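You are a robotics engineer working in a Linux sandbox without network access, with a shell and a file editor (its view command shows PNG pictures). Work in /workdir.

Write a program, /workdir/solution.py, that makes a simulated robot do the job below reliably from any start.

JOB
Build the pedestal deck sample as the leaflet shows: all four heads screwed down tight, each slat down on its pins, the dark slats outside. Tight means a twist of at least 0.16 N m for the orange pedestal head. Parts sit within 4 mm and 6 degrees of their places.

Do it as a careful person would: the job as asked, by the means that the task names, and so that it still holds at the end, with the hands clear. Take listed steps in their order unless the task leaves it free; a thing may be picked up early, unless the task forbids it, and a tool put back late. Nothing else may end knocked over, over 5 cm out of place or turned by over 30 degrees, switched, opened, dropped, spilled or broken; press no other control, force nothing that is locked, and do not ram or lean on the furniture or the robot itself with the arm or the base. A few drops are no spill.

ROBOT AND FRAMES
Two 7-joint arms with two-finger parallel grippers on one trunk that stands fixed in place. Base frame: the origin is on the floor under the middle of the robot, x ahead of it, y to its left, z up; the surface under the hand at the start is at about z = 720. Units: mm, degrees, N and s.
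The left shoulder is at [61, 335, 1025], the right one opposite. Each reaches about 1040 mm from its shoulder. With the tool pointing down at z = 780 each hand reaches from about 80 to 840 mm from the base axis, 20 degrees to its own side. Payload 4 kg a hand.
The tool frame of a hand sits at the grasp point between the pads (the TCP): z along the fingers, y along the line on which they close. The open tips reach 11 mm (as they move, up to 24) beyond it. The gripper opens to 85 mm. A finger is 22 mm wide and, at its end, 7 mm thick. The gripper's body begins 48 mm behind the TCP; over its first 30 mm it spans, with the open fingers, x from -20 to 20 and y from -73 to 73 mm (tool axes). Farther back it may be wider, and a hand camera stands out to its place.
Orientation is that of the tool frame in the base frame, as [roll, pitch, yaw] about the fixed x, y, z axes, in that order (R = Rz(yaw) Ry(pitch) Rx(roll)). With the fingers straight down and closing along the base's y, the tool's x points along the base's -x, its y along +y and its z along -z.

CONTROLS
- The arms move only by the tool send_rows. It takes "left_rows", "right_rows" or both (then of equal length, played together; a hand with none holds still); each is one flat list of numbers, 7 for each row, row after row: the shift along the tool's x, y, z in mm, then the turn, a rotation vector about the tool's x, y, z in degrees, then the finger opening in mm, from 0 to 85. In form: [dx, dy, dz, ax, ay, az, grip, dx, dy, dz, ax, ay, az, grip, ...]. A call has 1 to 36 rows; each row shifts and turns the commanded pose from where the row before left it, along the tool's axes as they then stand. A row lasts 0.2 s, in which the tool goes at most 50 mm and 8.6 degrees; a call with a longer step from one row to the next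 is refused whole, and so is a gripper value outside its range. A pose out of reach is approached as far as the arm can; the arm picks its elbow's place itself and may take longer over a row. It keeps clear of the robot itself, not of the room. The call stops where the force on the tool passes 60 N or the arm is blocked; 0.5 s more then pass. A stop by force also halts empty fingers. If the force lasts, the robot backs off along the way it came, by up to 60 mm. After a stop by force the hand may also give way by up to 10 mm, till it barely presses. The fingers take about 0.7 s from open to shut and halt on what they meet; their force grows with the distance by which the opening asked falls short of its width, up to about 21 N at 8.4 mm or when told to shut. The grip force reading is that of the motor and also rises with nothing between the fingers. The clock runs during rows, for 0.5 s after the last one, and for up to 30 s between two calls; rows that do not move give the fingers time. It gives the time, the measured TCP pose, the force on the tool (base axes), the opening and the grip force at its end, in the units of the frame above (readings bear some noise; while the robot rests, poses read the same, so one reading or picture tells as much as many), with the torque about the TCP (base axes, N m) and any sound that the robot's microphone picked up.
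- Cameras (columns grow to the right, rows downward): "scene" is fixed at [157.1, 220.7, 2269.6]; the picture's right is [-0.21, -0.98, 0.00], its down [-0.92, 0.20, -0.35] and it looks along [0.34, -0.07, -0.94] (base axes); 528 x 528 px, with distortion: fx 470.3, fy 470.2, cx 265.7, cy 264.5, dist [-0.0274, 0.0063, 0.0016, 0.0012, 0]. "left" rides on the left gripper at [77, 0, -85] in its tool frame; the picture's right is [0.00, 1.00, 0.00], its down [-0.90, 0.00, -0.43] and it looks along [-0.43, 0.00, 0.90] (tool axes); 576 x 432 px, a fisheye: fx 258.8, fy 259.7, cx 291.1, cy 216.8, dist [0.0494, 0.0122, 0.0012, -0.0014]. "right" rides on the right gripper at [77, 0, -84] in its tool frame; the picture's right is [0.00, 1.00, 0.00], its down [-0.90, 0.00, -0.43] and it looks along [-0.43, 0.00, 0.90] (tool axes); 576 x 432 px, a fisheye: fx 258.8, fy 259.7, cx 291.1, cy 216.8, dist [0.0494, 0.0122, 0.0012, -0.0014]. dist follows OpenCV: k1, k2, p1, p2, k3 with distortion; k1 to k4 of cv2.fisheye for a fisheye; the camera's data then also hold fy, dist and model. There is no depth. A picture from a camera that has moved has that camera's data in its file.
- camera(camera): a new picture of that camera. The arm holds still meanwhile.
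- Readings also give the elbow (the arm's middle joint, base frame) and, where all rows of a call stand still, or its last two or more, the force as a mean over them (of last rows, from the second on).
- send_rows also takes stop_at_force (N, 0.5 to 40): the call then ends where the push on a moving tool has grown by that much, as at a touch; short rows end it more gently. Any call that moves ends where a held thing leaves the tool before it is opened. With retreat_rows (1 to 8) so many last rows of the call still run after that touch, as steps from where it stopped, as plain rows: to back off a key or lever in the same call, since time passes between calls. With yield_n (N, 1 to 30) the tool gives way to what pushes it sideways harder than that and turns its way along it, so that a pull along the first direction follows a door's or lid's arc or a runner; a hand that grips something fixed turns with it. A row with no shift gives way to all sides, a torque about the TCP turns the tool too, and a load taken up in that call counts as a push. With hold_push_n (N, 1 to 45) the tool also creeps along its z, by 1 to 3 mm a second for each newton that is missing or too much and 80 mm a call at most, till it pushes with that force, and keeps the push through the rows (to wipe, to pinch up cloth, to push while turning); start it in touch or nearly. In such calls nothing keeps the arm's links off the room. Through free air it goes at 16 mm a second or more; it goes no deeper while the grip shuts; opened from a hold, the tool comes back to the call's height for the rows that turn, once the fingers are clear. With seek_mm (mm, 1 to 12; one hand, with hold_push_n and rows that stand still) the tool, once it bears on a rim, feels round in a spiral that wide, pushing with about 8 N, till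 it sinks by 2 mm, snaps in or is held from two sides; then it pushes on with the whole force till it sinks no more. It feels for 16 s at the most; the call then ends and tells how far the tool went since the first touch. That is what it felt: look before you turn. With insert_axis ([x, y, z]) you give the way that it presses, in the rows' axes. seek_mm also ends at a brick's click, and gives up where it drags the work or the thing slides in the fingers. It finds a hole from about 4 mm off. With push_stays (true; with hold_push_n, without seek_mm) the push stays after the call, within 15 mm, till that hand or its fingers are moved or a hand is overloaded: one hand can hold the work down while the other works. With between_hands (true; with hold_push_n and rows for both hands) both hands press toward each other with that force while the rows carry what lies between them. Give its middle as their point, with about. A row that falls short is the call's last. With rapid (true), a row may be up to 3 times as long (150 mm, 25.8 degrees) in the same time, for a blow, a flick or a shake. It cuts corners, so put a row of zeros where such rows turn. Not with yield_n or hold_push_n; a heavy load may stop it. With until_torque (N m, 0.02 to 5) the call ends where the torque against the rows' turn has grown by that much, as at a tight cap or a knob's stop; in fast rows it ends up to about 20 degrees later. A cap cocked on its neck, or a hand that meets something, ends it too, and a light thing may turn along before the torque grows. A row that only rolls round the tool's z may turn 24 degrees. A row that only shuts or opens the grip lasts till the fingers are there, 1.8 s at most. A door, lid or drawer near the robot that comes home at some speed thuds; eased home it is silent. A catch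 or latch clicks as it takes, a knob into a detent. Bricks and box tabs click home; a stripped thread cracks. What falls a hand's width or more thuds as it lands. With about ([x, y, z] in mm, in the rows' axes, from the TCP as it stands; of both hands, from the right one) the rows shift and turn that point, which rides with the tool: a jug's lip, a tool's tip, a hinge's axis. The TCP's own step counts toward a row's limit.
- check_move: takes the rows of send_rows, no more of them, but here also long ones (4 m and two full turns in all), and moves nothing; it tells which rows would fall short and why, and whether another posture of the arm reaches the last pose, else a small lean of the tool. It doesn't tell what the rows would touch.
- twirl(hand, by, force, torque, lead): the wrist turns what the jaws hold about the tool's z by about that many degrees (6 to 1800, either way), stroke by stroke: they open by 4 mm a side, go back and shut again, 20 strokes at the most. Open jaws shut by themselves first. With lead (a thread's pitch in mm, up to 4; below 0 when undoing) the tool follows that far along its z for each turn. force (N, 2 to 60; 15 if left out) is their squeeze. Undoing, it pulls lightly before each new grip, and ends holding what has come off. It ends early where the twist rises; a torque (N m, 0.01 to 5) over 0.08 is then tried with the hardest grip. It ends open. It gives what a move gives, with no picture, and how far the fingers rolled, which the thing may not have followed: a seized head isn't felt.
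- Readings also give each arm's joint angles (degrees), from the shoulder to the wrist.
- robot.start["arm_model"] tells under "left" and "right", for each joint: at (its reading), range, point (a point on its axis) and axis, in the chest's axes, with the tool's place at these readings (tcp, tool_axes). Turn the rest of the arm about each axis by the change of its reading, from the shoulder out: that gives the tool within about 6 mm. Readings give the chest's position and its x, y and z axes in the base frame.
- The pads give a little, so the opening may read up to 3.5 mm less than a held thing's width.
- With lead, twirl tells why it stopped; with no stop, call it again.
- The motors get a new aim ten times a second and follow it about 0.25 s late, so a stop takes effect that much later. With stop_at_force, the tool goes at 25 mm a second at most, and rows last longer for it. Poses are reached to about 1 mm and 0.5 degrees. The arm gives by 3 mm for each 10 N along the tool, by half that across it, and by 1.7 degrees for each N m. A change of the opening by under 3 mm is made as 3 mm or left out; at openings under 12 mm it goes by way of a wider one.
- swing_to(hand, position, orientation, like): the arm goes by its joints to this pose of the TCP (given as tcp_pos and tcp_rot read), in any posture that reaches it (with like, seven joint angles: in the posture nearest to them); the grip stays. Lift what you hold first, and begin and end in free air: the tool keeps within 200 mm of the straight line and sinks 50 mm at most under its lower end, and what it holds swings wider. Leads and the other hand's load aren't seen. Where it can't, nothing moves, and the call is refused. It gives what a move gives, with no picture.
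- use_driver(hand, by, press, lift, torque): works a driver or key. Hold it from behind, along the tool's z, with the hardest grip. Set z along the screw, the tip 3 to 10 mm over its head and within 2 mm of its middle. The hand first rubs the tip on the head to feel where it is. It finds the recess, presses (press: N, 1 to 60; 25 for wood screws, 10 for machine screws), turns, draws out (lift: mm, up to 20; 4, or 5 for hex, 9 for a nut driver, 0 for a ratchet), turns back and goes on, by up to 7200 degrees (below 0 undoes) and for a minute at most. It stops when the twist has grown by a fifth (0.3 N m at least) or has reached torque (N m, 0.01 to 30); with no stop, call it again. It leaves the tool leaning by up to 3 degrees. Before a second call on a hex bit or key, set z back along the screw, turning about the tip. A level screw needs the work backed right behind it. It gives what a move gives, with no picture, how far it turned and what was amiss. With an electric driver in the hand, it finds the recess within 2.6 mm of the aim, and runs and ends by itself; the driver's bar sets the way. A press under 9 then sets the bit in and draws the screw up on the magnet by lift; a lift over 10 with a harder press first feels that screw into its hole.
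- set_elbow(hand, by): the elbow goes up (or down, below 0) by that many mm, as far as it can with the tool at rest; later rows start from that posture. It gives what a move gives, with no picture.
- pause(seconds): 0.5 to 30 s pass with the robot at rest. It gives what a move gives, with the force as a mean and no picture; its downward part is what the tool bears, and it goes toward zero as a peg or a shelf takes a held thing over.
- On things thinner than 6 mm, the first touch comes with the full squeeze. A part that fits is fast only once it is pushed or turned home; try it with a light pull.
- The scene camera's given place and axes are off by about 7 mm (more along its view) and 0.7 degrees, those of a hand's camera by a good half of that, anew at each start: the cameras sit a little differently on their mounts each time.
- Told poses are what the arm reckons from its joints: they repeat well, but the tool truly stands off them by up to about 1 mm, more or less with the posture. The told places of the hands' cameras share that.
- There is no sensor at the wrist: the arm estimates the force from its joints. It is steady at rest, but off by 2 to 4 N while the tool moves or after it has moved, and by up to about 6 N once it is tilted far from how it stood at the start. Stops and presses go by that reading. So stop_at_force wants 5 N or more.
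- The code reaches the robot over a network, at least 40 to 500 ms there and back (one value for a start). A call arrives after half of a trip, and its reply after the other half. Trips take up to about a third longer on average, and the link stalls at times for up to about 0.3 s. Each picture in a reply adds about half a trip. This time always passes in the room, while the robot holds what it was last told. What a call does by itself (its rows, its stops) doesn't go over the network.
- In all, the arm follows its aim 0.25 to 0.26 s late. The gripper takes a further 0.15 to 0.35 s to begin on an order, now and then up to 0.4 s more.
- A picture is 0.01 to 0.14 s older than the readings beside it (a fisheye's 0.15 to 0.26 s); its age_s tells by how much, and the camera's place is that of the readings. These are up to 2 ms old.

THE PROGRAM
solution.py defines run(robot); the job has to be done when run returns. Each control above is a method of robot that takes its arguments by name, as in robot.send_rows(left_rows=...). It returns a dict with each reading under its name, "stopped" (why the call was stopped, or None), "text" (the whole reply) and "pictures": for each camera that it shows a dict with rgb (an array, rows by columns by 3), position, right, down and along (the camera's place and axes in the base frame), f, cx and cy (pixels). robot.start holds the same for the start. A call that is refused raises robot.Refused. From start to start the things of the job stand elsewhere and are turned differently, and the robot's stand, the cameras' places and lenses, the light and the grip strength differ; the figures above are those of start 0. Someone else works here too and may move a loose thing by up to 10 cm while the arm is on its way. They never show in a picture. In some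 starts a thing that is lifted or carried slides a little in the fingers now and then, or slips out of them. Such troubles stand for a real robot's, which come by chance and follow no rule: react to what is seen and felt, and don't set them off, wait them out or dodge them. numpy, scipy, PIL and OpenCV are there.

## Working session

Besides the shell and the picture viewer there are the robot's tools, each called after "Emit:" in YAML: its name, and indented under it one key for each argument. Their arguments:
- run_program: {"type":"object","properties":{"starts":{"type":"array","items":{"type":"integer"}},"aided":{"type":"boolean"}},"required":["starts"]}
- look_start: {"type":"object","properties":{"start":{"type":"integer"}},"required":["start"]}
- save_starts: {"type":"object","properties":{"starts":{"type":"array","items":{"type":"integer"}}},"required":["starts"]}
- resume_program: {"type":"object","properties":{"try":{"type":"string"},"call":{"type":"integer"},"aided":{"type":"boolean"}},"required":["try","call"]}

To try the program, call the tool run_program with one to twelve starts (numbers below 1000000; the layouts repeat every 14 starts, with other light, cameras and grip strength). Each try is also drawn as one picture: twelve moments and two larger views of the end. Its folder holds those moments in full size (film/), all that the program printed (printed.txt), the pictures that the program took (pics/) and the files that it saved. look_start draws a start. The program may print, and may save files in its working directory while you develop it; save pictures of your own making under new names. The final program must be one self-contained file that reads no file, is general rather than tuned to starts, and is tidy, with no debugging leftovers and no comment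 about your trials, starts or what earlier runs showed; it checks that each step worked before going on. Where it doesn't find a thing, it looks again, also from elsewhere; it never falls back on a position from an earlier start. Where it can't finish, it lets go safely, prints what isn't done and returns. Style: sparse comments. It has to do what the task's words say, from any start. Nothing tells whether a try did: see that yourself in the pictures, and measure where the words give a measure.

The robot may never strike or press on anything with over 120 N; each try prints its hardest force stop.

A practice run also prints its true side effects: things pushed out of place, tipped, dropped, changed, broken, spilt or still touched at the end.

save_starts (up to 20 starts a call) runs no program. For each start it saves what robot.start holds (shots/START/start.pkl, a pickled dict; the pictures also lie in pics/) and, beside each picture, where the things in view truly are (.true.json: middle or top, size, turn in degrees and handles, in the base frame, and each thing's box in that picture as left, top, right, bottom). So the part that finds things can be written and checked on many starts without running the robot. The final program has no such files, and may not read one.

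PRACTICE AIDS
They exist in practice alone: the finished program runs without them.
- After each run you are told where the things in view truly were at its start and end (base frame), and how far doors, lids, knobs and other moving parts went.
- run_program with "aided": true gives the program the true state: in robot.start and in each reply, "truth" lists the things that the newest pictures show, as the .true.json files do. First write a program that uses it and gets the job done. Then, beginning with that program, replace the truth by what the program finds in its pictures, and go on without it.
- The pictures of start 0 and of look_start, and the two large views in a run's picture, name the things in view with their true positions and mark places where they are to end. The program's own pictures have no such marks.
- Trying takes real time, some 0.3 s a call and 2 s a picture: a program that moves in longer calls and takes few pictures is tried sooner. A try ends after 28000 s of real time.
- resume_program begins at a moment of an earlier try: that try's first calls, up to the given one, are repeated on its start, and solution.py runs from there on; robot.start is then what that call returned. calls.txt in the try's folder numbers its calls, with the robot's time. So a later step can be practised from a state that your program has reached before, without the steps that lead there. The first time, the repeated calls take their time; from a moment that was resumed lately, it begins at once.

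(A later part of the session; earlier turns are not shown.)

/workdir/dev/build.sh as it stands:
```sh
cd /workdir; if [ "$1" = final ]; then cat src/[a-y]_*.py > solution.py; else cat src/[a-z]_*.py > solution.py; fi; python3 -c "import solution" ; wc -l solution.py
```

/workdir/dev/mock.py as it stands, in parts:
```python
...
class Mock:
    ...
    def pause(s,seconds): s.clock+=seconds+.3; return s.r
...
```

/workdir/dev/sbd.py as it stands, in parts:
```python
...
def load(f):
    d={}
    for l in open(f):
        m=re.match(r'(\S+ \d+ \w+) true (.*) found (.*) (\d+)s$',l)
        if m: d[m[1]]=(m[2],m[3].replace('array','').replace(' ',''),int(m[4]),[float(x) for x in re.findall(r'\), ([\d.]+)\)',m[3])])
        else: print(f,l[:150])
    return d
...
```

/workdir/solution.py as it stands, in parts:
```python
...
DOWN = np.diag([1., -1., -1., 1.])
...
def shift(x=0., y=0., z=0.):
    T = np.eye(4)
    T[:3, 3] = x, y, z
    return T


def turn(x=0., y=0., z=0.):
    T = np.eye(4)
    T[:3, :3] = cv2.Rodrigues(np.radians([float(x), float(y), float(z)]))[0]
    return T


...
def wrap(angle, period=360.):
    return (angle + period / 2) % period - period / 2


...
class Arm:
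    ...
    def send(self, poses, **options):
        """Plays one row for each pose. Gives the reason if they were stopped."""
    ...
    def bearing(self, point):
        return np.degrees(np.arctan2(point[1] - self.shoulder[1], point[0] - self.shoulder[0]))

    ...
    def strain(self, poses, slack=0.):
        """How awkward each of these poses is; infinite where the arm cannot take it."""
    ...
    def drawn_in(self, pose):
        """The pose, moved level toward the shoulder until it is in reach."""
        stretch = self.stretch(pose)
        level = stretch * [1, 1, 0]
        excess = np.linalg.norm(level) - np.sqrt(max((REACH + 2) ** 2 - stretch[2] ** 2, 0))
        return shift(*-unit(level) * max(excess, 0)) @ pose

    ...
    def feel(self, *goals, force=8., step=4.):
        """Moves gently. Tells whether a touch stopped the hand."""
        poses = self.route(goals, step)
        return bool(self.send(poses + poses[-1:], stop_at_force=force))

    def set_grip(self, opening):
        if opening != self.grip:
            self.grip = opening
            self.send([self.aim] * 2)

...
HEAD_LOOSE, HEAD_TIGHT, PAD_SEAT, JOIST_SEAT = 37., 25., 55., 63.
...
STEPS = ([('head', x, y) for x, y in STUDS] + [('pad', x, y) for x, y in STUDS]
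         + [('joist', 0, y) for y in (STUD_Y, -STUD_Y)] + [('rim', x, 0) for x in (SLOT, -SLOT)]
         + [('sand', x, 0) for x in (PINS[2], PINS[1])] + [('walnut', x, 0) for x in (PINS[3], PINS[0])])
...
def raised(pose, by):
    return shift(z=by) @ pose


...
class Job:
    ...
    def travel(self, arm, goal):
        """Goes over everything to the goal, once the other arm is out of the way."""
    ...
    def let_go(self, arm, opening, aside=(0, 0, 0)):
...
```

```bash
cd /workdir; sed -n 286,386p src/h_job.py; cat dev/lg.sh; ls runs | tail -15; python3 - <<'E'
import pickle
f=open('runs/017_start65/rec.pkl','rb')
import itertools
for i in range(6):
    n,k,o=pickle.load(f)
    print(n,[x for x in o.keys()])
    if n=='camera': print(o.get('truth')); break
E
```

```text
                raise Trouble(f'a {part.kind} cannot be set down')
            return spot @ choice.twist @ inv(arm.hold), choice

        self.travel(arm, arm.drawn_in(raised(aim()[0], 30)))
        self.measure_hold(arm, arm.look())
        tool, choice = aim()
        if not arm.feel(arm.drawn_in(raised(tool, 22)), raised(tool, choice.rise + 3), step=5):
            arm.feel(raised(tool, choice.rise - 1), force=6, step=1.5)
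        self.let_go(arm, grip.opening)
        part.pose = landing(part.kind, spot, choice.twist)

    def spots(self, part, arms):
        """Free spots clear of the finished deck, and the terrain as it will be then."""
        later = Terrain(self.things(part) + self.racks + [self.room, Thing('deck', self.paver.pose)])
        return free_spots(part.kind, self.board, later, arms, part.middle), later

    @staticmethod
    def place(arm, part, grip, spots, terrain):
        """The best of the spots to set down a part that is held by this grip."""
        return cheapest(Relay(extra + way.cost, arm, part, way, spot) for extra, spot in spots
                        for ways in (twists(part.kind, 'rest'), twists_as_held(part.kind, grip))
                        for way in [choose(arm, spot, ways, grip, terrain, 8)])

    def plan_relay(self, part, taker, onward, limit=np.inf):
        """The best way for either arm to move the part to where the taker gets one of the onward grips on it."""
        kind, terrain, best = part.kind, self.terrain(part), Relay(limit)
        least = min(cost for cost, _ in onward)
        for arm in self.arms:
            picks = [choose(arm, part.pose, twists(kind), grip, terrain, grip.spare)
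                     for grip in grips(kind) + odd_grips(kind) * (part in self.strays)]
            picks = sorted((pick for pick in picks if pick.cost < np.inf), key=lambda pick: pick.cost)
            spots, later = self.spots(part, {arm, taker})
            for (extra, spot), pick in itertools.product(spots, picks[:30 if part in self.strays else 8]):
                cost = 1 + extra / 2 + pick.cost
                if cost + least < best.cost:
                    place = choose(arm, spot, twists(kind, 'rest'), pick.grip, terrain, 6)
                    cost += place.cost
                    if cost + least < best.cost:
                        then = choose_pick(taker, kind, landing(kind, spot, place.twist), later, onward)
                        best = cheapest([best, Relay(cost + min(then.cost, least + 15), arm, part, pick, spot)])
        return best

    def relay(self, plan):
        self.set_down(plan.arm, self.pick(plan.arm, plan.part, plan.way), plan.spot)

    def obtain(self, arm, parts, onward):
        """Gets one of the parts into this hand, by way of free spots if it cannot be taken straight."""
        good = min(cost for cost, _ in onward) + 3
        for _ in range(4):
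            picks = {part: choose_pick(arm, part.kind, part.pose, self.terrain(part), onward) for part in parts}
            part = min(parts, key=lambda p: picks[p].cost)
            plans = [self.plan_relay(p, arm, onward, picks[part].cost) for p in parts if picks[part].cost > good]
            plan = cheapest(plans)
            if plan.cost < picks[part].cost:
                self.relay(plan)
                parts, good = [plan.part], good + 20
            elif picks[part].cost < np.inf:
                return self.pick(arm, part, picks[part])
            else:
                break
        terrain = self.terrain(part)
        plan = cheapest(Relay(way.cost, hand, part, way) for grip in grips_as_it_lies(part) for hand in self.arms
                        for way in [choose(hand, part.pose, AS_IT_IS, grip, terrain, grip.spare)])
        if plan.cost < np.inf:
            self.pick(plan.arm, part, plan.way)
        else:
            self.drag(self.drags(part))
        raise Trouble(f'a {part.kind} lies awkwardly')

    def nearest_arm(self, part):
        return min(self.arms, key=lambda arm: np.linalg.norm(arm.shoulder - part.middle))

    def drags(self, part):
        """Ways to free a part, with their costs: into a seat next to it, to a clearer place, or a neighbour away."""
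        arm, terrain, skin = self.nearest_arm(part), self.terrain(part), part.solid.skin(4.)
        leaning, surface, holds = np.abs(part.pose[2, :3]).max() < .92, cKDTree(part.skin(4.)), grips_as_it_lies(part)
        ways = [apply(seat @ inv(part.pose), part.middle) - part.middle for seat in self.free_seats(part.kind)
                if off_seat(part, seat)[1] < 30 and lean(part.pose) < 35]
        around = np.vstack([ring(length, 0, 24) for length in (12, 20, 32, 55, 85)[:3 if part.kind in DISCS else 5]])
        for way in ways or apply(turn(z=heading(part.pose) + 7.5), around):
            poses = np.array([shift(*way[:2] * share) @ part.pose for share in np.linspace(0, 1, 9)])
            climb, points = terrain.rise(poses, skin, 0), apply(poses[-1], skin)
            crowd = np.mean([terrain.under(points, margin) > part.middle[2] for margin in (5, 10, 15, 22)])
            off_board = (terrain.under(points) <= terrain.table).mean()
            far = max(np.linalg.norm((part.middle + way - arm.shoulder)[:2]) - 710, 0) / 200
            free = sum(choose(arm, poses[-1], AS_IT_IS, grip, terrain, grip.spare).cost < np.inf for grip in holds)
            cost = crowd + off_board + far + np.linalg.norm(way) / 1000 - .6 * free / (free + 2) * (off_board < .3)
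            yield cost + leaning + (climb.max() > max(climb[0], 0) + 3), part, way * [1, 1, 0]
        for other in self.loose:
            points = other.skin(4.)
            if other is not part and surface.query(points)[0].min() < 12:
                way = 40 * unit((other.middle - surface.data[surface.query(other.middle)[1]]) * [1, 1, 0])
                covered = Terrain([self.board, part]).under(other.middle, 8) > points[:, 2].max()
                yield .6 + covered + 2 * (terrain.under(points + way) <= terrain.table).mean(), other, way

    def drag(self, options):
        """Slides a part under the finger tips, in the best of these ways that has not failed before."""
        def cost(option):
            hindrance, thing, way = option
            return hindrance + sum(np.linalg.norm(start - thing.middle) < 10 and unit(way) @ unit(earlier) > .6
                                   for start, earlier in self.dragged)
# lg RUN FROM TO [short]
awk -v a=$2 -v b=$3 -v s=$4 '/^#/{n=substr($1,2)+0; if(n>=a&&n<=b&&(!s||($3!="l"&&$3!="r"&&$3!="track_deck"&&$4!="done")||/STOP|heard/))print}' /workdir/runs/$1/dbg.txt | sed -E 's/ +/ /g; s/\[ /[/g; s/ \]/]/g; s/, /,/g; s/: the force on the tool.*/ force/; s/ \((left|right) hand\)//' | cut -c1-190
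021_start80
021_start82
021_start83
022_start100
022_start101
022_start102
022_start103
022_start104
022_start107
022_start108
022_start109
022_start110
022_start111
022_start98
022_start99
start ['stopped', 'text', 'clock', 'left_tcp_pos', 'left_tcp_rot', 'left_wrist_force', 'left_torque', 'left_finger_gap', 'left_gripper_force', 'left_joint angles', 'left_elbow', 'right_tcp_pos', 'right_tcp_rot', 'right_wrist_force', 'right_torque', 'right_finger_gap', 'right_gripper_force', 'right_joint angles', 'right_elbow', 'chest position', 'chest axes', 'truth', 'pictures', 'arm_model']
send_rows ['stopped', 'text', 'clock', 'left_tcp_pos', 'left_tcp_rot', 'left_wrist_force', 'left_torque', 'left_finger_gap', 'left_gripper_force', 'left_joint angles', 'left_elbow', 'right_tcp_pos', 'right_tcp_rot', 'right_wrist_force', 'right_torque', 'right_finger_gap', 'right_gripper_force', 'right_joint angles', 'right_elbow', "left joints allow a turn about the tool's z of", 'chest position', 'chest axes', 'truth', 'pictures']
camera ['stopped', 'text', 'taken', 'truth', 'pictures']
[{'name': 'black joist pad', 'centre': [520.0, -321.0, 735.0], 'size': [48.0, 48.0, 8.0], 'yaw': 143.0, 'tilt': 0, 'foot_top_z': [731.0, 739.0]}, {'name': 'black joist pad', 'centre': [645.0, -391.0, 734.0], 'size': [48.0, 48.0, 8.0], 'yaw': -168.0, 'tilt': 26, 'foot_top_z': [718.0, 750.0]}, {'name': 'black joist pad', 'centre': [804.0, -159.0, 735.0], 'size': [48.0, 48.0, 8.0], 'yaw': 82.0, 'tilt': 0, 'foot_top_z': [731.0, 739.0]}, {'name': 'black joist pad', 'centre': [652.0, -321.0, 735.0], 'size': [48.0, 48.0, 8.0], 'yaw': -175.0, 'tilt': 0, 'foot_top_z': [731.0, 739.0]}, {'name': 'aluminum joist', 'centre': [817.0, 9.0, 750.0], 'size': [30.0, 254.0, 38.0], 'yaw': -91.0, 'tilt': 0, 'foot_top_z': [731.0, 769.0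]}, {'name': 'ivory rim board', 'centre': [668.0, 688.0, 754.0], 'size': [260.0, 12.0, 47.0], 'yaw': 0.0, 'tilt': 0, 'foot_top_z': [731.0, 778.0]}, {'name': 'aluminum joist', 'centre': [673.0, -70.0, 750.0], 'size': [30.0, 254.0, 38.0], 'yaw': -90.0, 'tilt': 0, 'foot_top_z': [731.0, 769.0]}, {'name': 'ivory rim board', 'centre': [668.0, 733.0, 754.0], 'size': [260.0, 12.0, 47.0], 'yaw': 0.0, 'tilt': 0, 'foot_top_z': [731.0, 778.0]}, {'name': 'walnut deck slat', 'centre': [673.0, 378.0, 741.0], 'size': [260.0, 48.0, 20.0], 'yaw': 0.0, 'tilt': 0, 'foot_top_z': [731.0, 751.0]}, {'name': 'sand deck slat', 'centre': [673.0, 458.0, 741.0], 'size': [260.0, 48.0, 20.0], 'yaw': 0.0, 'tilt': 0, 'foot_top_z': [731.0, 751.0]}, {'name': 'sand deck slat', 'centre': [673.0, 618.0, 741.0], 'size': [260.0, 48.0, 20.0], 'yaw': 0.0, 'tilt': 0, 'foot_top_z': [731.0, 751.0]}, {'name': 'walnut deck slat', 'centre': [673.0, 538.0, 741.0], 'size': [260.0, 48.0, 20.0], 'yaw': 0.0, 'tilt': 0, 'foot_top_z': [731.0, 751.0]}, {'name': 'orange pedestal head', 'centre': [583.0, -142.0, 757.0], 'size': [54.0, 54.0, 52.0], 'yaw': 41.0, 'tilt': 0, 'foot_top_z': [731.0, 783.0]}, {'name': 'orange pedestal head', 'centre': [573.0, -242.0, 757.0], 'size': [54.0, 54.0, 52.0], 'yaw': 180.0, 'tilt': 0, 'foot_top_z': [731.0, 783.0]}, {'name': 'orange pedestal head', 'centre': [767.0, -329.0, 757.0], 'size': [54.0, 54.0, 52.0], 'yaw': 10.0, 'tilt': 0, 'foot_top_z': [731.0, 783.0]}, {'name': 'orange pedestal head', 'centre': [713.0, -186.0, 757.0], 'size': [54.0, 54.0, 52.0], 'yaw': -115.0, 'tilt': 0, 'foot_top_z': [731.0, 783.0]}]
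```

```bash
cd /workdir; sh dev/build.sh; cat >> solution.py <<'E'

del STEPS[4:]
_screw = Job.screw
def screw(self, step):
    _screw(self, step)
    arm, stud = self.left, self.paver.pose @ shift(*step[1:])
    facing = shift(*stud[:3, 3]) @ turn(z=arm.bearing(stud[:3, 3]))
    def tool(roll): return facing @ turn(z=roll) @ shift(z=HEAD_TIGHT + 17) @ DOWN @ turn(y=tilt) @ shift(z=-10)
    for tilt in range(0, 32, 2):
        if all(np.isfinite(arm.strain(tool(r)[None])[0]) for r in (-20, 0, 20)): break
    def yaw():
        ROB.camera(camera='left')
        return min((x for x in ROB.truth if x['name'].startswith('orange')), key=lambda x: np.linalg.norm(x['centre'] - stud[:3, 3]))['yaw']
    def tq(): return ROB.pause(seconds=.5)['left_torque'][2]
    sign = 1 if STEPS.index(step) in (0, 3) else -1
    arm.grip = 68
    self.travel(arm, arm.drawn_in(raised(tool(-4 * sign), 65)))
    arm.feel(arm.drawn_in(raised(tool(-4 * sign), 30)), tool(-4 * sign), step=5)
    base = []
    for a in (-3, -2, -1, 0):
        arm.send([tool(sign * (a - .5)), tool(sign * a)]); base.append(tq())
    arm.set_grip(0); y0 = yaw(); out = []; b = np.mean(base[2:])
    for a in range(1, 11):
        arm.send([tool(sign * (a - .5)), tool(sign * a)]); t = tq(); out.append('%.2f/%d' % (-(t - b) * sign, wrap(yaw() - y0) * sign))
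        if abs(t - b) > .8: break
    print('undo' if sign > 0 else 'tighten', 'base', np.round(base, 2), ' '.join(out))
    self.let_go(arm, 68)
Job.screw = screw
E
python3 -c "import solution"
```

```text
2028 solution.py
```

Emit:
run_program:
  starts: [77,46,45]
  aided: true

```text
start 77: the program ran to its end; ended at 844 s after 425 calls; force stops 0; side effects: none; picture: runs/024_start77/film.png
truly, at the start (base frame, mm): black joist pad middle [558.0, -306.0, 735.0], turned 177.0 degrees; black joist pad middle [572.0, -378.0, 735.0], turned -145.0 degrees; black joist pad middle [774.0, -169.0, 735.0], turned -47.0 degrees; black joist pad middle [661.0, -350.0, 735.0], turned -39.0 degrees; aluminum joist middle [673.0, -2.0, 750.0], turned -90.0 degrees; ivory rim board middle [668.0, 688.0, 754.0], turned 0.0 degrees; aluminum joist middle [673.0, -70.0, 750.0], turned -90.0 degrees; ivory rim board middle [668.0, 733.0, 754.0], turned 0.0 degrees; walnut deck slat middle [673.0, 378.0, 741.0], turned 0.0 degrees; sand deck slat middle [673.0, 458.0, 741.0], turned 0.0 degrees; sand deck slat middle [673.0, 618.0, 741.0], turned 0.0 degrees; walnut deck slat middle [673.0, 538.0, 741.0], turned 0.0 degrees; orange pedestal head middle [744.0, -354.0, 757.0], turned -152.0 degrees; orange pedestal head middle [580.0, -142.0, 757.0], turned -60.0 degrees; orange pedestal head middle [668.0, -152.0, 757.0], turned 180.0 degrees; orange pedestal head middle [776.0, -244.0, 757.0], turned 86.0 degrees
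truly, at the end (base frame, mm): black joist pad middle [558.0, -306.0, 735.0], turned 177.0 degrees; black joist pad middle [572.0, -378.0, 735.0], turned -145.0 degrees; black joist pad middle [774.0, -169.0, 735.0], turned -47.0 degrees; black joist pad middle [661.0, -350.0, 735.0], turned -39.0 degrees; aluminum joist middle [673.0, -2.0, 750.0], turned -90.0 degrees; ivory rim board middle [668.0, 688.0, 754.0], turned 0.0 degrees; aluminum joist middle [673.0, -70.0, 750.0], turned -90.0 degrees; ivory rim board middle [668.0, 733.0, 754.0], turned 0.0 degrees; walnut deck slat middle [673.0, 378.0, 741.0], turned 0.0 degrees; sand deck slat middle [673.0, 458.0, 741.0], turned 0.0 degrees; sand deck slat middle [673.0, 618.0, 741.0], turned 0.0 degrees; walnut deck slat middle [673.0, 538.0, 741.0], turned 0.0 degrees; orange pedestal head middle [636.0, 268.0, 782.0], turned -152.0 degrees; orange pedestal head middle [740.0, 268.0, 782.0], turned -47.0 degrees; orange pedestal head middle [740.0, 98.0, 782.0], turned -180.0 degrees; orange pedestal head middle [636.0, 98.0, 782.0], turned 97.0 degrees
undo base [0.07 0.06 0.03 0.05] 0.28/0 0.29/1 0.29/2 0.26/3 0.27/4 0.20/5 0.23/6 0.19/7 0.22/8 0.23/9
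tighten base [0.07 0.08 0.09 0.06] 0.26/1 0.28/2 0.26/3 0.71/3 0.72/3 0.67/3 0.66/3 0.67/3 0.59/3 0.59/3
tighten base [0.2  0.15 0.14 0.11] 0.28/0 0.26/1 0.28/2 0.28/2 0.21/2 0.22/2 0.14/2 0.26/2 0.32/2 0.28/2
undo base [0.2  0.25 0.26 0.21] 0.33/1 0.33/1 0.35/2 0.32/3 0.32/4 0.32/5 0.36/6 0.36/7 0.28/8 0.30/9
The deck sample is built.
END clock 844.4 cpu 15

start 46: the program ran to its end; ended at 886 s after 415 calls; force stops 0; side effects: none; picture: runs/024_start46/film.png
truly, at the start (base frame, mm): black joist pad middle [561.0, -364.0, 735.0], turned -180.0 degrees; black joist pad middle [546.0, -142.0, 735.0], turned -51.0 degrees; black joist pad middle [689.0, -234.0, 735.0], turned 126.0 degrees; black joist pad middle [827.0, -232.0, 733.0], turned -24.0 degrees; aluminum joist middle [542.0, 144.0, 750.0], turned -178.0 degrees; ivory rim board middle [668.0, 688.0, 754.0], turned 0.0 degrees; aluminum joist middle [703.0, -5.0, 750.0], turned -100.0 degrees; ivory rim board middle [668.0, 733.0, 754.0], turned 0.0 degrees; walnut deck slat middle [673.0, 378.0, 741.0], turned 0.0 degrees; sand deck slat middle [673.0, 458.0, 741.0], turned 0.0 degrees; sand deck slat middle [673.0, 618.0, 741.0], turned 0.0 degrees; walnut deck slat middle [673.0, 538.0, 741.0], turned 0.0 degrees; orange pedestal head middle [669.0, -133.0, 757.0], turned -163.0 degrees; orange pedestal head middle [691.0, -367.0, 757.0], turned 3.0 degrees; orange pedestal head middle [842.0, -153.0, 752.0], turned -80.0 degrees; orange pedestal head middle [768.0, -373.0, 757.0], turned -2.0 degrees
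truly, at the end (base frame, mm): black joist pad middle [561.0, -364.0, 735.0], turned -180.0 degrees; black joist pad middle [546.0, -142.0, 735.0], turned -51.0 degrees; black joist pad middle [689.0, -234.0, 735.0], turned 126.0 degrees; black joist pad middle [829.0, -232.0, 733.0], turned -23.0 degrees; aluminum joist middle [542.0, 144.0, 750.0], turned -178.0 degrees; ivory rim board middle [668.0, 688.0, 754.0], turned 0.0 degrees; aluminum joist middle [703.0, -5.0, 750.0], turned -100.0 degrees; ivory rim board middle [668.0, 733.0, 754.0], turned 0.0 degrees; walnut deck slat middle [673.0, 378.0, 741.0], turned 0.0 degrees; sand deck slat middle [673.0, 458.0, 741.0], turned 0.0 degrees; sand deck slat middle [673.0, 618.0, 741.0], turned 0.0 degrees; walnut deck slat middle [673.0, 538.0, 741.0], turned 0.0 degrees; orange pedestal head middle [740.0, 267.0, 782.0], turned -152.0 degrees; orange pedestal head middle [740.0, 97.0, 782.0], turned -12.0 degrees; orange pedestal head middle [636.0, 97.0, 782.0], turned -65.0 degrees; orange pedestal head middle [636.0, 267.0, 782.0], turned -2.0 degrees
undo base [0.2  0.2  0.12 0.2 ] 0.28/1 0.28/2 0.19/3 0.32/4 0.40/5 0.36/6 0.35/7 0.38/8 0.27/9 0.25/10
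tighten base [0.22 0.21 0.2  0.24] 0.22/1 0.45/1 0.71/1 0.84/1
tighten base [ 0.07  0.08 -0.02  0.16] 0.41/0 0.79/0 0.70/0 0.56/0 0.72/0 0.76/0 0.79/0 0.62/0 0.63/0 0.80/0
undo base [0.09 0.14 0.08 0.11] 0.26/0 0.33/1 0.34/2 0.32/3 0.21/4 0.23/5 0.27/6 0.24/7 0.28/8 0.30/9
The deck sample is built.
END clock 886.4 cpu 17

start 45: the program ran to its end; ended at 781 s after 381 calls; force stops 0; side effects: none; picture: runs/024_start45/film.png
truly, at the start (base frame, mm): black joist pad middle [738.0, -323.0, 735.0], turned -162.0 degrees; black joist pad middle [641.0, -379.0, 735.0], turned 25.0 degrees; black joist pad middle [805.0, -160.0, 735.0], turned 149.0 degrees; black joist pad middle [816.0, -274.0, 735.0], turned -9.0 degrees; aluminum joist middle [637.0, -6.0, 750.0], turned 98.0 degrees; ivory rim board middle [668.0, 688.0, 754.0], turned 0.0 degrees; aluminum joist middle [673.0, -70.0, 750.0], turned -90.0 degrees; ivory rim board middle [668.0, 733.0, 754.0], turned 0.0 degrees; walnut deck slat middle [673.0, 378.0, 741.0], turned 0.0 degrees; sand deck slat middle [673.0, 458.0, 741.0], turned 0.0 degrees; sand deck slat middle [673.0, 618.0, 741.0], turned 0.0 degrees; walnut deck slat middle [673.0, 538.0, 741.0], turned 0.0 degrees; orange pedestal head middle [575.0, -133.0, 757.0], turned -113.0 degrees; orange pedestal head middle [589.0, -235.0, 757.0], turned -127.0 degrees; orange pedestal head middle [550.0, -355.0, 757.0], turned -60.0 degrees; orange pedestal head middle [685.0, -239.0, 757.0], turned 129.0 degrees
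truly, at the end (base frame, mm): black joist pad middle [738.0, -323.0, 735.0], turned -162.0 degrees; black joist pad middle [641.0, -379.0, 735.0], turned 25.0 degrees; black joist pad middle [805.0, -160.0, 735.0], turned 149.0 degrees; black joist pad middle [816.0, -274.0, 735.0], turned -9.0 degrees; aluminum joist middle [637.0, -6.0, 750.0], turned 98.0 degrees; ivory rim board middle [668.0, 688.0, 754.0], turned 0.0 degrees; aluminum joist middle [673.0, -70.0, 750.0], turned -90.0 degrees; ivory rim board middle [668.0, 733.0, 754.0], turned 0.0 degrees; walnut deck slat middle [673.0, 378.0, 741.0], turned 0.0 degrees; sand deck slat middle [673.0, 458.0, 741.0], turned 0.0 degrees; sand deck slat middle [673.0, 618.0, 741.0], turned 0.0 degrees; walnut deck slat middle [673.0, 538.0, 741.0], turned 0.0 degrees; orange pedestal head middle [740.0, 268.0, 782.0], turned -104.0 degrees; orange pedestal head middle [740.0, 98.0, 782.0], turned -126.0 degrees; orange pedestal head middle [636.0, 268.0, 782.0], turned -60.0 degrees; orange pedestal head middle [636.0, 98.0, 782.0], turned 135.0 degrees
undo base [0.07 0.06 0.06 0.05] 0.29/1 0.34/2 0.33/3 0.35/3 0.30/5 0.23/6 0.23/6 0.27/7 0.26/8 0.26/9
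tighten base [0.16 0.17 0.21 0.2 ] 0.30/0 0.34/1 0.21/2 0.67/2 0.79/2 0.85/2
tighten base [0.24 0.17 0.13 0.11] 0.27/0 0.29/1 0.37/2 0.31/2 0.33/2 0.18/2 0.39/2 0.43/2 0.43/2 0.52/2
undo base [0.15 0.19 0.21 0.2 ] 0.30/1 0.23/1 0.29/2 0.27/3 0.24/4 0.23/5 0.27/6 0.19/7 0.21/8 0.16/9
The deck sample is built.
END clock 781.3 cpu 17
```

```bash
cd /workdir; sh dev/build.sh final; ls runs | tr '\n' ' '; echo; cat dev/ev.sh; cat dev/rp.py; cat dev/sb.py | head -50
```

```text
1912 solution.py
002_start13 003_start2 004_start2 005_start2 006_start0 006_start1 006_start12 006_start13 006_start4 007_start2 008_start2 009_start15 009_start17 009_start19 009_start20 009_start23 009_start24 009_start25 009_start26 010_start0 010_start1 010_start12 010_start13 012_start0 012_start1 012_start12 012_start13 013_start0 014_start28 014_start29 014_start30 014_start31 014_start32 014_start33 014_start34 014_start35 014_start36 014_start37 014_start38 014_start39 015_start40 015_start41 015_start42 015_start43 015_start44 015_start45 015_start46 015_start47 015_start48 015_start49 015_start50 015_start51 016_start52 016_start53 016_start54 016_start55 016_start56 016_start57 016_start58 016_start59 016_start60 016_start61 016_start62 016_start63 017_start0 017_start12 017_start13 017_start43 017_start45 017_start46 017_start48 017_start63 017_start64 017_start65 017_start66 017_start67 018_start12 019_start12 020_start12 021_start70 021_start71 021_start72 021_start73 021_start74 021_start75 021_start76 021_start77 021_start79 021_start80 021_start82 021_start83 022_start100 022_start101 022_start102 022_start103 022_start104 022_start107 022_start108 022_start109 022_start110 022_start111 022_start98 022_start99 024_start45 024_start46 024_start77 
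# ev RUN FROM TO : events only
awk -v a=$2 -v b=$3 '/^#/{n=substr($1,2)+0; on=(n>=a&&n<=b); if(last){print last; last=""}; if(on&&($3~/^(!!|STEP|INJECTED|grasp|touch|press|drag|hand_over|set_down|untangle)$/))print; next} {if(on&&n>26)last=$0}' /workdir/runs/$1/dbg.txt | sed -E 's/ +/ /g; s/\[ /[/g; s/ \]/]/g; s/, /,/g; s/ t[0-9]+ / /' | cut -c1-130
# python3 dev/rp.py RUN... : replays a run with its own solution.py and saves the state at each picture in cases.pkl
import sys,os,pickle,glob,tempfile,inspect
import numpy as np
NEW=os.environ.get('NEW')
def replay(run):
    d=os.path.abspath(glob.glob(f'/workdir/runs/{run}')[-1]); f=open(d+'/rec.pkl','rb'); rec=[]
    while True:
        try: rec.append(pickle.load(f))
        except Exception: break
    class End(BaseException): pass
    class R:
        replay=1
        class Refused(Exception): pass
        def __init__(s): s.start=s.last=rec[0][2]; s.n=0; s.clock=0; s.truth=[]
        def __getattr__(s,n):
            def f(**k):
                s.n+=1
                if s.n>=len(rec) or rec[s.n][0]!=n: print('diverged at',s.n); raise End
                o=rec[s.n][2]
                if 'refused' in o: raise s.Refused(o['refused'])
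                s.clock=o.get('clock',s.clock); s.last=o
                if n=='camera': s.truth=o.get('truth') or []
                return o
            return f
    os.chdir(tempfile.mkdtemp()); G={'__name__':'sol'}; exec(compile(open('/workdir/solution.py' if NEW else d+'/solution.py').read(),'sol','exec'),G)
    cases={}; J=[]; init=G['Job'].__init__; look=G['Arm'].look
    def i2(s,r): init(s,r); J.append(s)
    def l2(s,*a,**k):
        v=look(s,*a,**k); j=J[0]; fr=sys._getframe(1)
        if j.board:
            part=fr.f_locals.get('part') or s.load
            cases[G['ROB'].n]=dict(who=fr.f_code.co_name,arm=s.name,pic=G['ROB'].last['pictures'][s.name],gap=s.gap,cam=dict(vars(s.camera)),pose=s.pose,truth=G['ROB'].truth,
              part=part and (part.kind,part.pose),held=bool(s.load),others=[(t.kind,t.pose) for t in j.things(part)],seat=fr.f_locals.get('seat'))
        return v
    G['Job'].__init__=i2; G['Arm'].look=l2
    if not NEW: G['print']=lambda *a,**k:None
    else: G['DBG']=sys.stdout
    try: G['run'](R())
    except End: pass
    if not NEW: pickle.dump(cases,open(d+'/cases.pkl','wb')); print(run,len(cases))
for r in sys.argv[1:]: replay(r)
# search bench: python3 dev/sb.py 'RUNGLOB' [n ...]
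exec(open('dev/h.py').read())
def centre(t): return apply(t.pose,(t.solid.low+t.solid.high)/2)
def triples(g):
    for p in sorted(glob.glob(f'runs/{g}/cases.pkl')):
        run=p.split('/')[1]; C=_cases(run); ns=sorted(C); groups=[]
        for a,n in zip([None]+ns,ns):
            if C[n]['who']!='look_from': continue
            if a is None or C[a]['who']!='look_from' or n-a>3: groups.append([])
            groups[-1].append(n)
        for gr in groups:
            if len(gr)>=3: yield run,gr[:3]
        _cases.cache_clear()
def setup(run,ns):
    cs=[case(run,n) for n in ns]; tr={}
    for c in cs:
        for t in (c.truth['things'] if isinstance(c.truth,dict) else c.truth): tr[tuple(t['centre'])]=t
    tr=list(tr.values()); others=[]; used=set()
    for o in cs[-1].others:
        same=[t for t in tr if NAMES.get(t['name'][:5])==o.kind and id(t) not in used]
        t=min(same,key=lambda t:np.linalg.norm(t['centre']-centre(o)),default=None)
        if o.kind in COUNTS and t is not None and np.linalg.norm(t['centre']-centre(o))<7: used.add(id(t))
        elif o.kind in COUNTS and lean(o.pose)>5: continue
        others.append(o)
    near=np.mean([c.pose[:3,3] for c in cs],0); near[2]=731
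    want=[t for t in tr if id(t) not in used and NAMES.get(t['name'][:5]) in COUNTS and np.abs(t['centre']-near)[:2].max()<170]
    return cs,others,near,want
if __name__=='__main__':
  for run,ns in triples(sys.argv[1]):
    if sys.argv[2:] and str(ns[0]) not in sys.argv[2:]: continue
    cs,others,near,want=setup(run,ns)
    job=Job.__new__(Job); job.board,job.paver=others[:2]; job.loose=others[2:]; job.placed={}; job.strays=[]
    for st in STEPS:
        if st[0] in('head','pad','joist') or ('joist',0,-STUD_Y) in job.placed:
            for o in list(job.loose):
                if o.kind==st[0] and apart(o.pose,job.seat(st)@shift(z=-12*(o.kind=='head')))<5: job.placed[st]=o; job.loose.remove(o)
    for kind in COUNTS:
        if job.missing(kind)>0:
            t0=time.process_time(); job.strays=[]; V=[c.view for c in cs]; job.find_deck(V); job.take_stock(V,kind,near,True)
            cs[-1].truth=[t for t in want if NAMES[t['name'][:5]]==kind]
            print(run[4:],ns[0],kind,'true',[(t['centre'],t['tilt']) for t in cs[-1].truth],'found',[(terr(cs[-1],p) if cs[-1].truth else centre(p).round(),round(float(support(p,V,job.things())),2)) for p in job.strays],[round(float(lean(p.pose))) for p in job.strays],'%.0fs'%(time.process_time()-t0),flush=True)
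            if sys.argv[2:]: mont('/tmp/m.png',[draw(v,job.strays,2,job.things()) for v in V],3,.75,crop=(220,80,930,700))
```

```bash
cd /workdir; cat src/e_find.py
```

```text
# ---------------------------------------------------------------- finding things

SEEN, SURE = .42, .72


def overhead(views, value, xs, ys, z, unseen):
    """The mean of value(view, points) over the views, on the level plane at z."""
    points = grid(xs, ys, [z])
    total, count = np.full(len(points), .1 * unseen), np.full(len(points), .1)
    for view in views:
        steep = unit(view.eye - points)[:, 2]
        seen = steep > .4
        seen[seen] = view.shows(points[seen])
        total[seen] += 4 * steep[seen] ** 3 * value(view, points[seen])
        count[seen] += 4 * steep[seen] ** 3
    return (total / count).astype(np.float32).reshape(len(xs), len(ys))


def find_paver(views, z):
    """By the dark feet of its four pedestals."""
    xs, ys, cells = np.arange(300., 1200, 5), np.arange(-600., 1000, 5), np.arange(-135., 136, 5)
    dark = overhead(views, View.darkness, xs, ys, z + 18, 0)
    size, guesses = (len(cells),) * 2, []
    contrast = np.sqrt(cv2.blur(dark ** 2, size) - cv2.blur(dark, size) ** 2 + .01)
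    for yaw in range(-88, 89, 4):
        feet = (SHAPES['paver'].distance(apply(turn(z=-yaw), grid(cells, cells, [14]))) < 0).reshape(size)
        match = cv2.filter2D(dark, -1, (feet - feet.mean()) / feet.std()) / contrast
        i, j = np.unravel_index(match.argmax(), match.shape)
        guesses.append((match[i, j], xs[i], ys[j], yaw))
    _, x, y, yaw = max(guesses)
    paver = Thing('paver', shift(x, y, z) @ turn(z=yaw))
    best = best_views(paver, views, 1)
    align([paver], best, (10, 10, 6, .01, .01, 4))
    return paver if edge_support(paver, best).min() > .5 else None


def find_board(views, paver):
    board = Thing('board', paver.pose @ shift(z=-BOARD[2]))
    xs, ys = np.arange(-400., 401, 4), np.arange(-900., 901, 4)
    points = apply(paver.pose, grid(xs, ys, [0]))
    wood = np.max([view.looks_like('board', points) * view.shows(points) * (unit(view.eye - points)[:, 2] > .7)
                   for view in views], 0)
    table = np.max([view.looks_like('table', points) * view.shows(points) for view in views], 0)
    match = cv2.blur((wood - 2 * table + .3).reshape(len(xs), -1), (BOARD[1::-1] / 4).astype(int).tolist())
    i, j = np.unravel_index(match.argmax(), match.shape)
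    board.pose = board.pose @ shift(xs[i], ys[j])
    align([board], views, (8, 8, .01, .01, .01, 1), [paver])
    return board


def stances(kind, tumbled):
    """The ways in which a part can rest on a level surface, each with the turns about the vertical that differ."""
    if kind == 'pad':
        ways = [(0, 1), (90, 180)]
    elif kind == 'head':
        ways = [(0, 1), (90, 360), (139, 360)]
    else:
        ways = [(0, 180), (90, 360), (180, 180)] if kind in ('joist', 'rim') else [(0, 180), (90, 180)]
    for roll, period in ways if tumbled else ways[:1]:
        solid = SHAPES[kind]
        x, y, _ = apply(turn(x=roll), solid.filling(4.).mean(0))
        pose = shift(-x, -y, -apply(turn(x=roll), solid.corners)[:, 2].min()) @ turn(x=roll)
        yield pose, np.arange(0, period, 15 if kind in DISCS else 3)


def guesses(kind, views, xs, ys, level, stance, yaws):
    """Poses at which the colours on two level planes match the part's sections, with their merits."""
    solid, cell = SHAPES[kind], xs[1] - xs[0]
    inner = apply(stance, solid.filling(4.))
    n = int((np.abs(inner[:, :2]).max() + 14) / cell)
    cells, matches = np.arange(-n, n + 1) * cell, np.zeros((len(yaws), len(xs), len(ys)), np.float32)
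    heights = np.percentile(inner[:, 2], [95] if kind == 'joist' else [5, 95])
    for z in heights:
        inside = solid.distance(apply(inv(stance), grid(cells, cells, [z]))) < 0
        inside = inside.astype(np.float32).reshape(len(cells), -1)
        around = cv2.dilate(inside, cv2.getStructuringElement(cv2.MORPH_ELLIPSE, (9, 9))) - inside
        mask = (inside / inside.sum() - .7 * around / around.sum()) / len(heights)
        odds = overhead(views, lambda view, at: view.looks_like(kind, at), xs, ys, level + z, .3)
        for match, yaw in zip(matches, yaws):
            turned = cv2.warpAffine(mask, cv2.getRotationMatrix2D((n, n), float(yaw), 1), mask.shape)
            match += cv2.filter2D(odds, -1, turned, borderType=cv2.BORDER_CONSTANT)
    best = matches.max(0)
    for i, j in np.argwhere((best == cv2.dilate(best, np.ones((13, 13)))) & (best > .15)):
        yield best[i, j], shift(xs[i], ys[j], level) @ turn(z=yaws[matches[:, i, j].argmax()]) @ stance


def straight_edges(view, others, xs, ys, z):
    """The long edges that no known thing accounts for, as pairs of points on the level plane at z."""
    for thing in others:
        outline = Outline(thing, view, others, 2)
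        known = np.vstack([outline.points + k * outline.tangents for k in (-2, 0, 2)])
        view = view.without(apply(thing.pose, known), 2)
    pixels = view.pixels(grid(xs, ys, [z])).reshape(len(xs), len(ys), 2)
    edges = cv2.Canny(np.sqrt(sample(view.image, pixels).clip(0, 255) * 255).astype(np.uint8), 15, 35, L2gradient=True)
    lines = cv2.HoughLinesP(edges * sample(view.free, pixels), 1, np.pi / 720, 70, minLineLength=110, maxLineGap=14)
    if lines is None:
        return []
    lines = [np.array([[xs[b], ys[a], z], [xs[d], ys[c], z]]) for a, b, c, d in lines.reshape(-1, 4)]
    return sorted(lines, key=lambda line: -np.linalg.norm(line[1] - line[0]))[:25]


def edges_in_space(views, others, low, high):
    """Each long edge that two views share, as a frame whose x runs along it."""
    def cut(eye, points, origin, normal):
        rays = points - eye
        return eye + rays * ((origin - eye) @ normal / (rays @ normal + 1e-9))[:, None]

    xs, ys = (np.arange(a, b) for a, b in zip(low[:2], high[:2]))
    seen, frames = [(view.eye, straight_edges(view, others, xs, ys, low[2] + 50)) for view in views], []
    for (eye, lines), (other_eye, other_lines) in itertools.combinations(seen, 2):
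        for line, other in itertools.product(lines, other_lines):
            normal, other_normal = unit(np.cross(*line - eye)), unit(np.cross(*other - other_eye))
            ends = np.vstack([cut(eye, line, other_eye, other_normal), cut(other_eye, other, eye, normal)])
            along = unit(np.cross(normal, other_normal))
            first, last = ends[np.argsort(ends @ along)[[0, -1]]]
            frame = shift(*(first + last) / 2)
            frame[:3, :3] = np.c_[along, side := unit(np.cross(UP, along)), np.cross(along, side)]
            if (abs(normal @ other_normal) < .99 and (ends > low).all() and (ends < high).all()
                    and 130 < np.linalg.norm(last - first) < 300
                    and all(np.abs(apply(inv(known), ends)[:, 1:]).max() > 3 for known in frames)):
                frames.append(frame)
    return frames


def other_sides(kind):
    """The turns that leave a part filling about the same space."""
    rolls = range(0, 360, dict(joist=90, rim=180, head=180).get(kind, 360))
    return [about(SECTIONS[kind][1] / 2 * UP, turn(x=roll)) for roll in rolls]


def guesses_by_edges(kind, views, others, low, high):
    """Poses of a fallen bar that has one of its long edges on an edge in space."""
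    def ranked(poses, direction):
        parts = [Thing(kind, pose) for pose in poses]
        parts = [part for part in parts if not terrain.buries(part) and not overlaps(part, others)]
        return sorted(parts, key=lambda part: -edge_support(part, views, others)[direction:].prod())

    terrain, (width, height) = Terrain(others), SECTIONS[kind]
    corners = grid([0], [width / 2], [height] if kind in SLATS else [0, height])
    ways = [turn(x=roll) @ shift(*-corner) for corner in corners for roll in range(0, 360, 20)
            if apply(turn(x=roll), unit(corner - height / 2 * UP))[2] > -.2]
    poses = [frame @ way for frame in edges_in_space(views, others, low, high)[:16] for way in ways]
    for part in ranked(poses, 1)[:5]:
        starts = [part.pose @ shift(x) @ side for x in range(-48, 49, 4) for side in other_sides(kind)]
        for best in ranked(starts, 0)[:1]:
            yield best.pose


def overlaps(thing, others):
    points = apply(thing.pose, thing.solid.filling(4.)[::7])
    return any((other.distance(points) < -1.5).mean() > (.4 if other.kind == 'paver' else .15)
               for other in others if other is not thing)


def refine(part, views, others, terrain):
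    """Fits the part as it lies, level or tipped over an edge beneath it. Gives the support."""
    views, results = best_views(part, views), []

    def attempt(pose, tipped):
        part.pose = pose
        align([part], views, (5, 5, .8, 1.5, 1.5, 4) if tipped else (5, 5, .6, .2, .2, 4), others, shift(*part.middle))
        results.append((support(part, views, others) * (not overlaps(part, others)) - .02 * tipped, part.pose))
        merit, part.pose = max(results, key=lambda result: result[0])
        return merit

    merit = attempt(part.pose, False)
    level = part.pose
    for along in (0, 9, -9, 18, -18, 28, -28)[:1 if part.kind in DISCS else 7]:
        if along and (merit > .62 or edge_support(part, views, others)[1] < .22):
            break
        start = Thing(part.kind, level @ shift(along))
        for pose in [start.pose] * bool(along) + terrain.tippings(start) * bool(along or merit > .12):
            merit = attempt(pose, pose is not start.pose)
    for pose in terrain.tippings(part) if part.pose is not level else ():
        merit = attempt(pose, True)
    return merit


def hole_contrast(slat, view):
    """How much darker than its surround the top of a slat is at the places of its holes."""
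    contrast = 0.
    for x in (-STUD_Y, STUD_Y):
        points = apply(slat.pose, np.vstack([ring(1.5, 19.5, 4, x), ring(11, 19.5, 10, x)]))
        if view.shows(points).all() and unit(view.eye - points[0]) @ slat.pose[:3, 2] > .25:
            shade = view.tint(points)[:, 2]
            contrast = max(contrast, shade[4:].min() - shade[:4].mean())
    return contrast


def tell_sides(part, views, known=True):
    """Only its holes tell a slat's underside."""
    flip = shift(z=19.5) @ turn(x=180)
    if part.kind in SLATS:
        if not known and part.pose[2, 2] < 0:
            part.pose = part.pose @ flip
        if max(hole_contrast(part, view) for view in views) > .25:
            part.pose = part.pose @ flip


def tell_top(part, views, others):
    """Turns the part onto the side that its pins or notches bear out, and sinks none of them into the ground."""
    def evidence(trial):
        align([trial], views, (2, 2, 2, 3, 3, 3), others, shift(*trial.middle), reaches=(5, 3, 2))
        hits, weights = edge_hits(trial, views, others)
        sunk = any(other.distance(trial.skin(3.)).min() < -4 for other in others if other.kind not in COUNTS)
        return not sunk, (hits - .4) @ (weights.sum(1) if part.kind in DISCS else weights[:, 0])

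    if len(sides := other_sides(part.kind)) > 1:
        part.pose = max((Thing(part.kind, part.pose @ side) for side in sides), key=evidence).pose


def best_fit(part, views, others, starts, sigma, frame=None, unseen=0.):
    """Fits the part from one start after another, till one is well borne out. Gives the support."""
    results = []
    for part.pose in starts:
        align([part], views, sigma, others, frame)
        merit = support(part, views, others) - .03 if results else support(part, views, others, unseen)
        results.append((merit, part.pose))
        if merit > SURE:
            break
    merit, part.pose = max(results, key=lambda result: result[0])
    tell_sides(part, views)
    return merit


def polish(part, merit, views, others):
    """Tries other leans on a part whose fit leaves doubt. Gives the support."""
    views = best_views(part, views)
    while merit < SURE:
        leans = np.vstack([ring(20, 0, 6), ring(45, 0, 8), ring(80, 0, 8)])
        if part.kind not in DISCS:
            leans = np.outer(sorted(range(-165, 181, 15), key=abs)[:12 if part.kind in SLATS else 24], part.pose[:3, 0])
        trial, starts = copy.copy(part), [about(part.middle, turn(*by)) @ part.pose for by in leans]
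        better = best_fit(trial, views, others, starts, (4, 4, 4, 6, 6, 6), shift(*part.middle))
        if better < merit + .01 or overlaps(trial, others):
            break
        merit, part.pose = better, trial.pose
    return merit


def ranked_guesses(kind, views, low, high, levels, fallen):
    xs, ys = (np.arange(a, b, 2.5) for a, b in zip(low[:2], high[:2]))
    found = [guess for level in levels for way in stances(kind, fallen)
             for guess in guesses(kind, views, xs, ys, level, *way)]
    return [Thing(kind, pose) for _, pose in sorted(found, key=lambda guess: -guess[0])]


def plausible(part, views, others, low, high):
    """From 0 to 1. A part must be well in sight, between the corners and outside what stands round the board."""
    room = Thing('room', next(other.pose for other in others if other.kind == 'board'))
    inside = (part.middle > low).all() and (part.middle < high).all() and room.distance(part.middle[None])[0] > -5
    return inside and min(1, 2 * max(view.shows(part.skin(8.), others).mean() for view in views))


def pick_out(tried, count, least):
    found = []
    for merit, part in sorted(tried, key=lambda result: -result[0]):
        if merit > least and len(found) < count and not overlaps(part, found):
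            found.append(part)
    return found


def seek(kind, count, views, others, low, high):
    """Up to count upright parts of a kind, besides the known things, between two corners of the table."""
    terrain, tried = Terrain(others), []
    for part in ranked_guesses(kind, views, low, high, [terrain.table + BOARD[2]], False):
        sure = [other for merit, other in tried if merit > SURE]
        if len(sure) >= count or len(tried) >= count + 8:
            break
        if not overlaps(part, others + sure) and terrain.bears(part) and plausible(part, views, others, low, high):
            merit = refine(part, views, others + sure, terrain)
            tried.append((merit * plausible(part, views, others, low, high), part))
    return pick_out(tried, count, SEEN)


def seek_fallen(kind, count, views, others, low, high, seats):
    """The same for parts that may have fallen: into one of the seats, onto other things, onto any side."""
    for twin in others:
        if twin.kind == kind:
            views = [view.without(apply(twin.pose, twin.solid.skin(3.)), 3) for view in views]
    terrain, tried = Terrain(others), []

    def fits():
        for seat in seats:
            part, starts = Thing(kind, seat), [seat @ shift(z=z) for z in (0, 5, 11)]
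            yield best_fit(part, best_views(part, views), others, starts, (2, 2, 3, 3, 3, 1)), part
        levels = terrain.table + np.array([0, 11, 25, 41, 59, 77, 103, 123])
        parts = (part for part in ranked_guesses(kind, views, low, high, levels, True)
                 if not overlaps(part, others) and terrain.bears(part) and plausible(part, views, others, low, high))
        for part in itertools.islice(parts, count + 14):
            yield refine(part, views, others, terrain), part
        for pose in guesses_by_edges(kind, views, others, low, high) if kind not in DISCS else ():
            part = Thing(kind, pose)
            yield best_fit(part, best_views(part, views), others, [pose], (4, 4, 4, 8, 2, 2)), part
        for merit, part in sorted(tried, key=lambda result: -result[0])[:count + 2]:
            if .15 < merit < SURE:
                part = copy.copy(part)
                yield polish(part, merit, views, others), part

    for merit, part in fits():
        tell_sides(part, views, known=False)
        tried.append((merit * plausible(part, views, others, low, high), part))
        if len(pick_out(tried, count, .85)) == count:
            break
    found = pick_out(tried, count, .5)
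    for part in found:
        tell_top(part, best_views(part, views), others)
    return found
```

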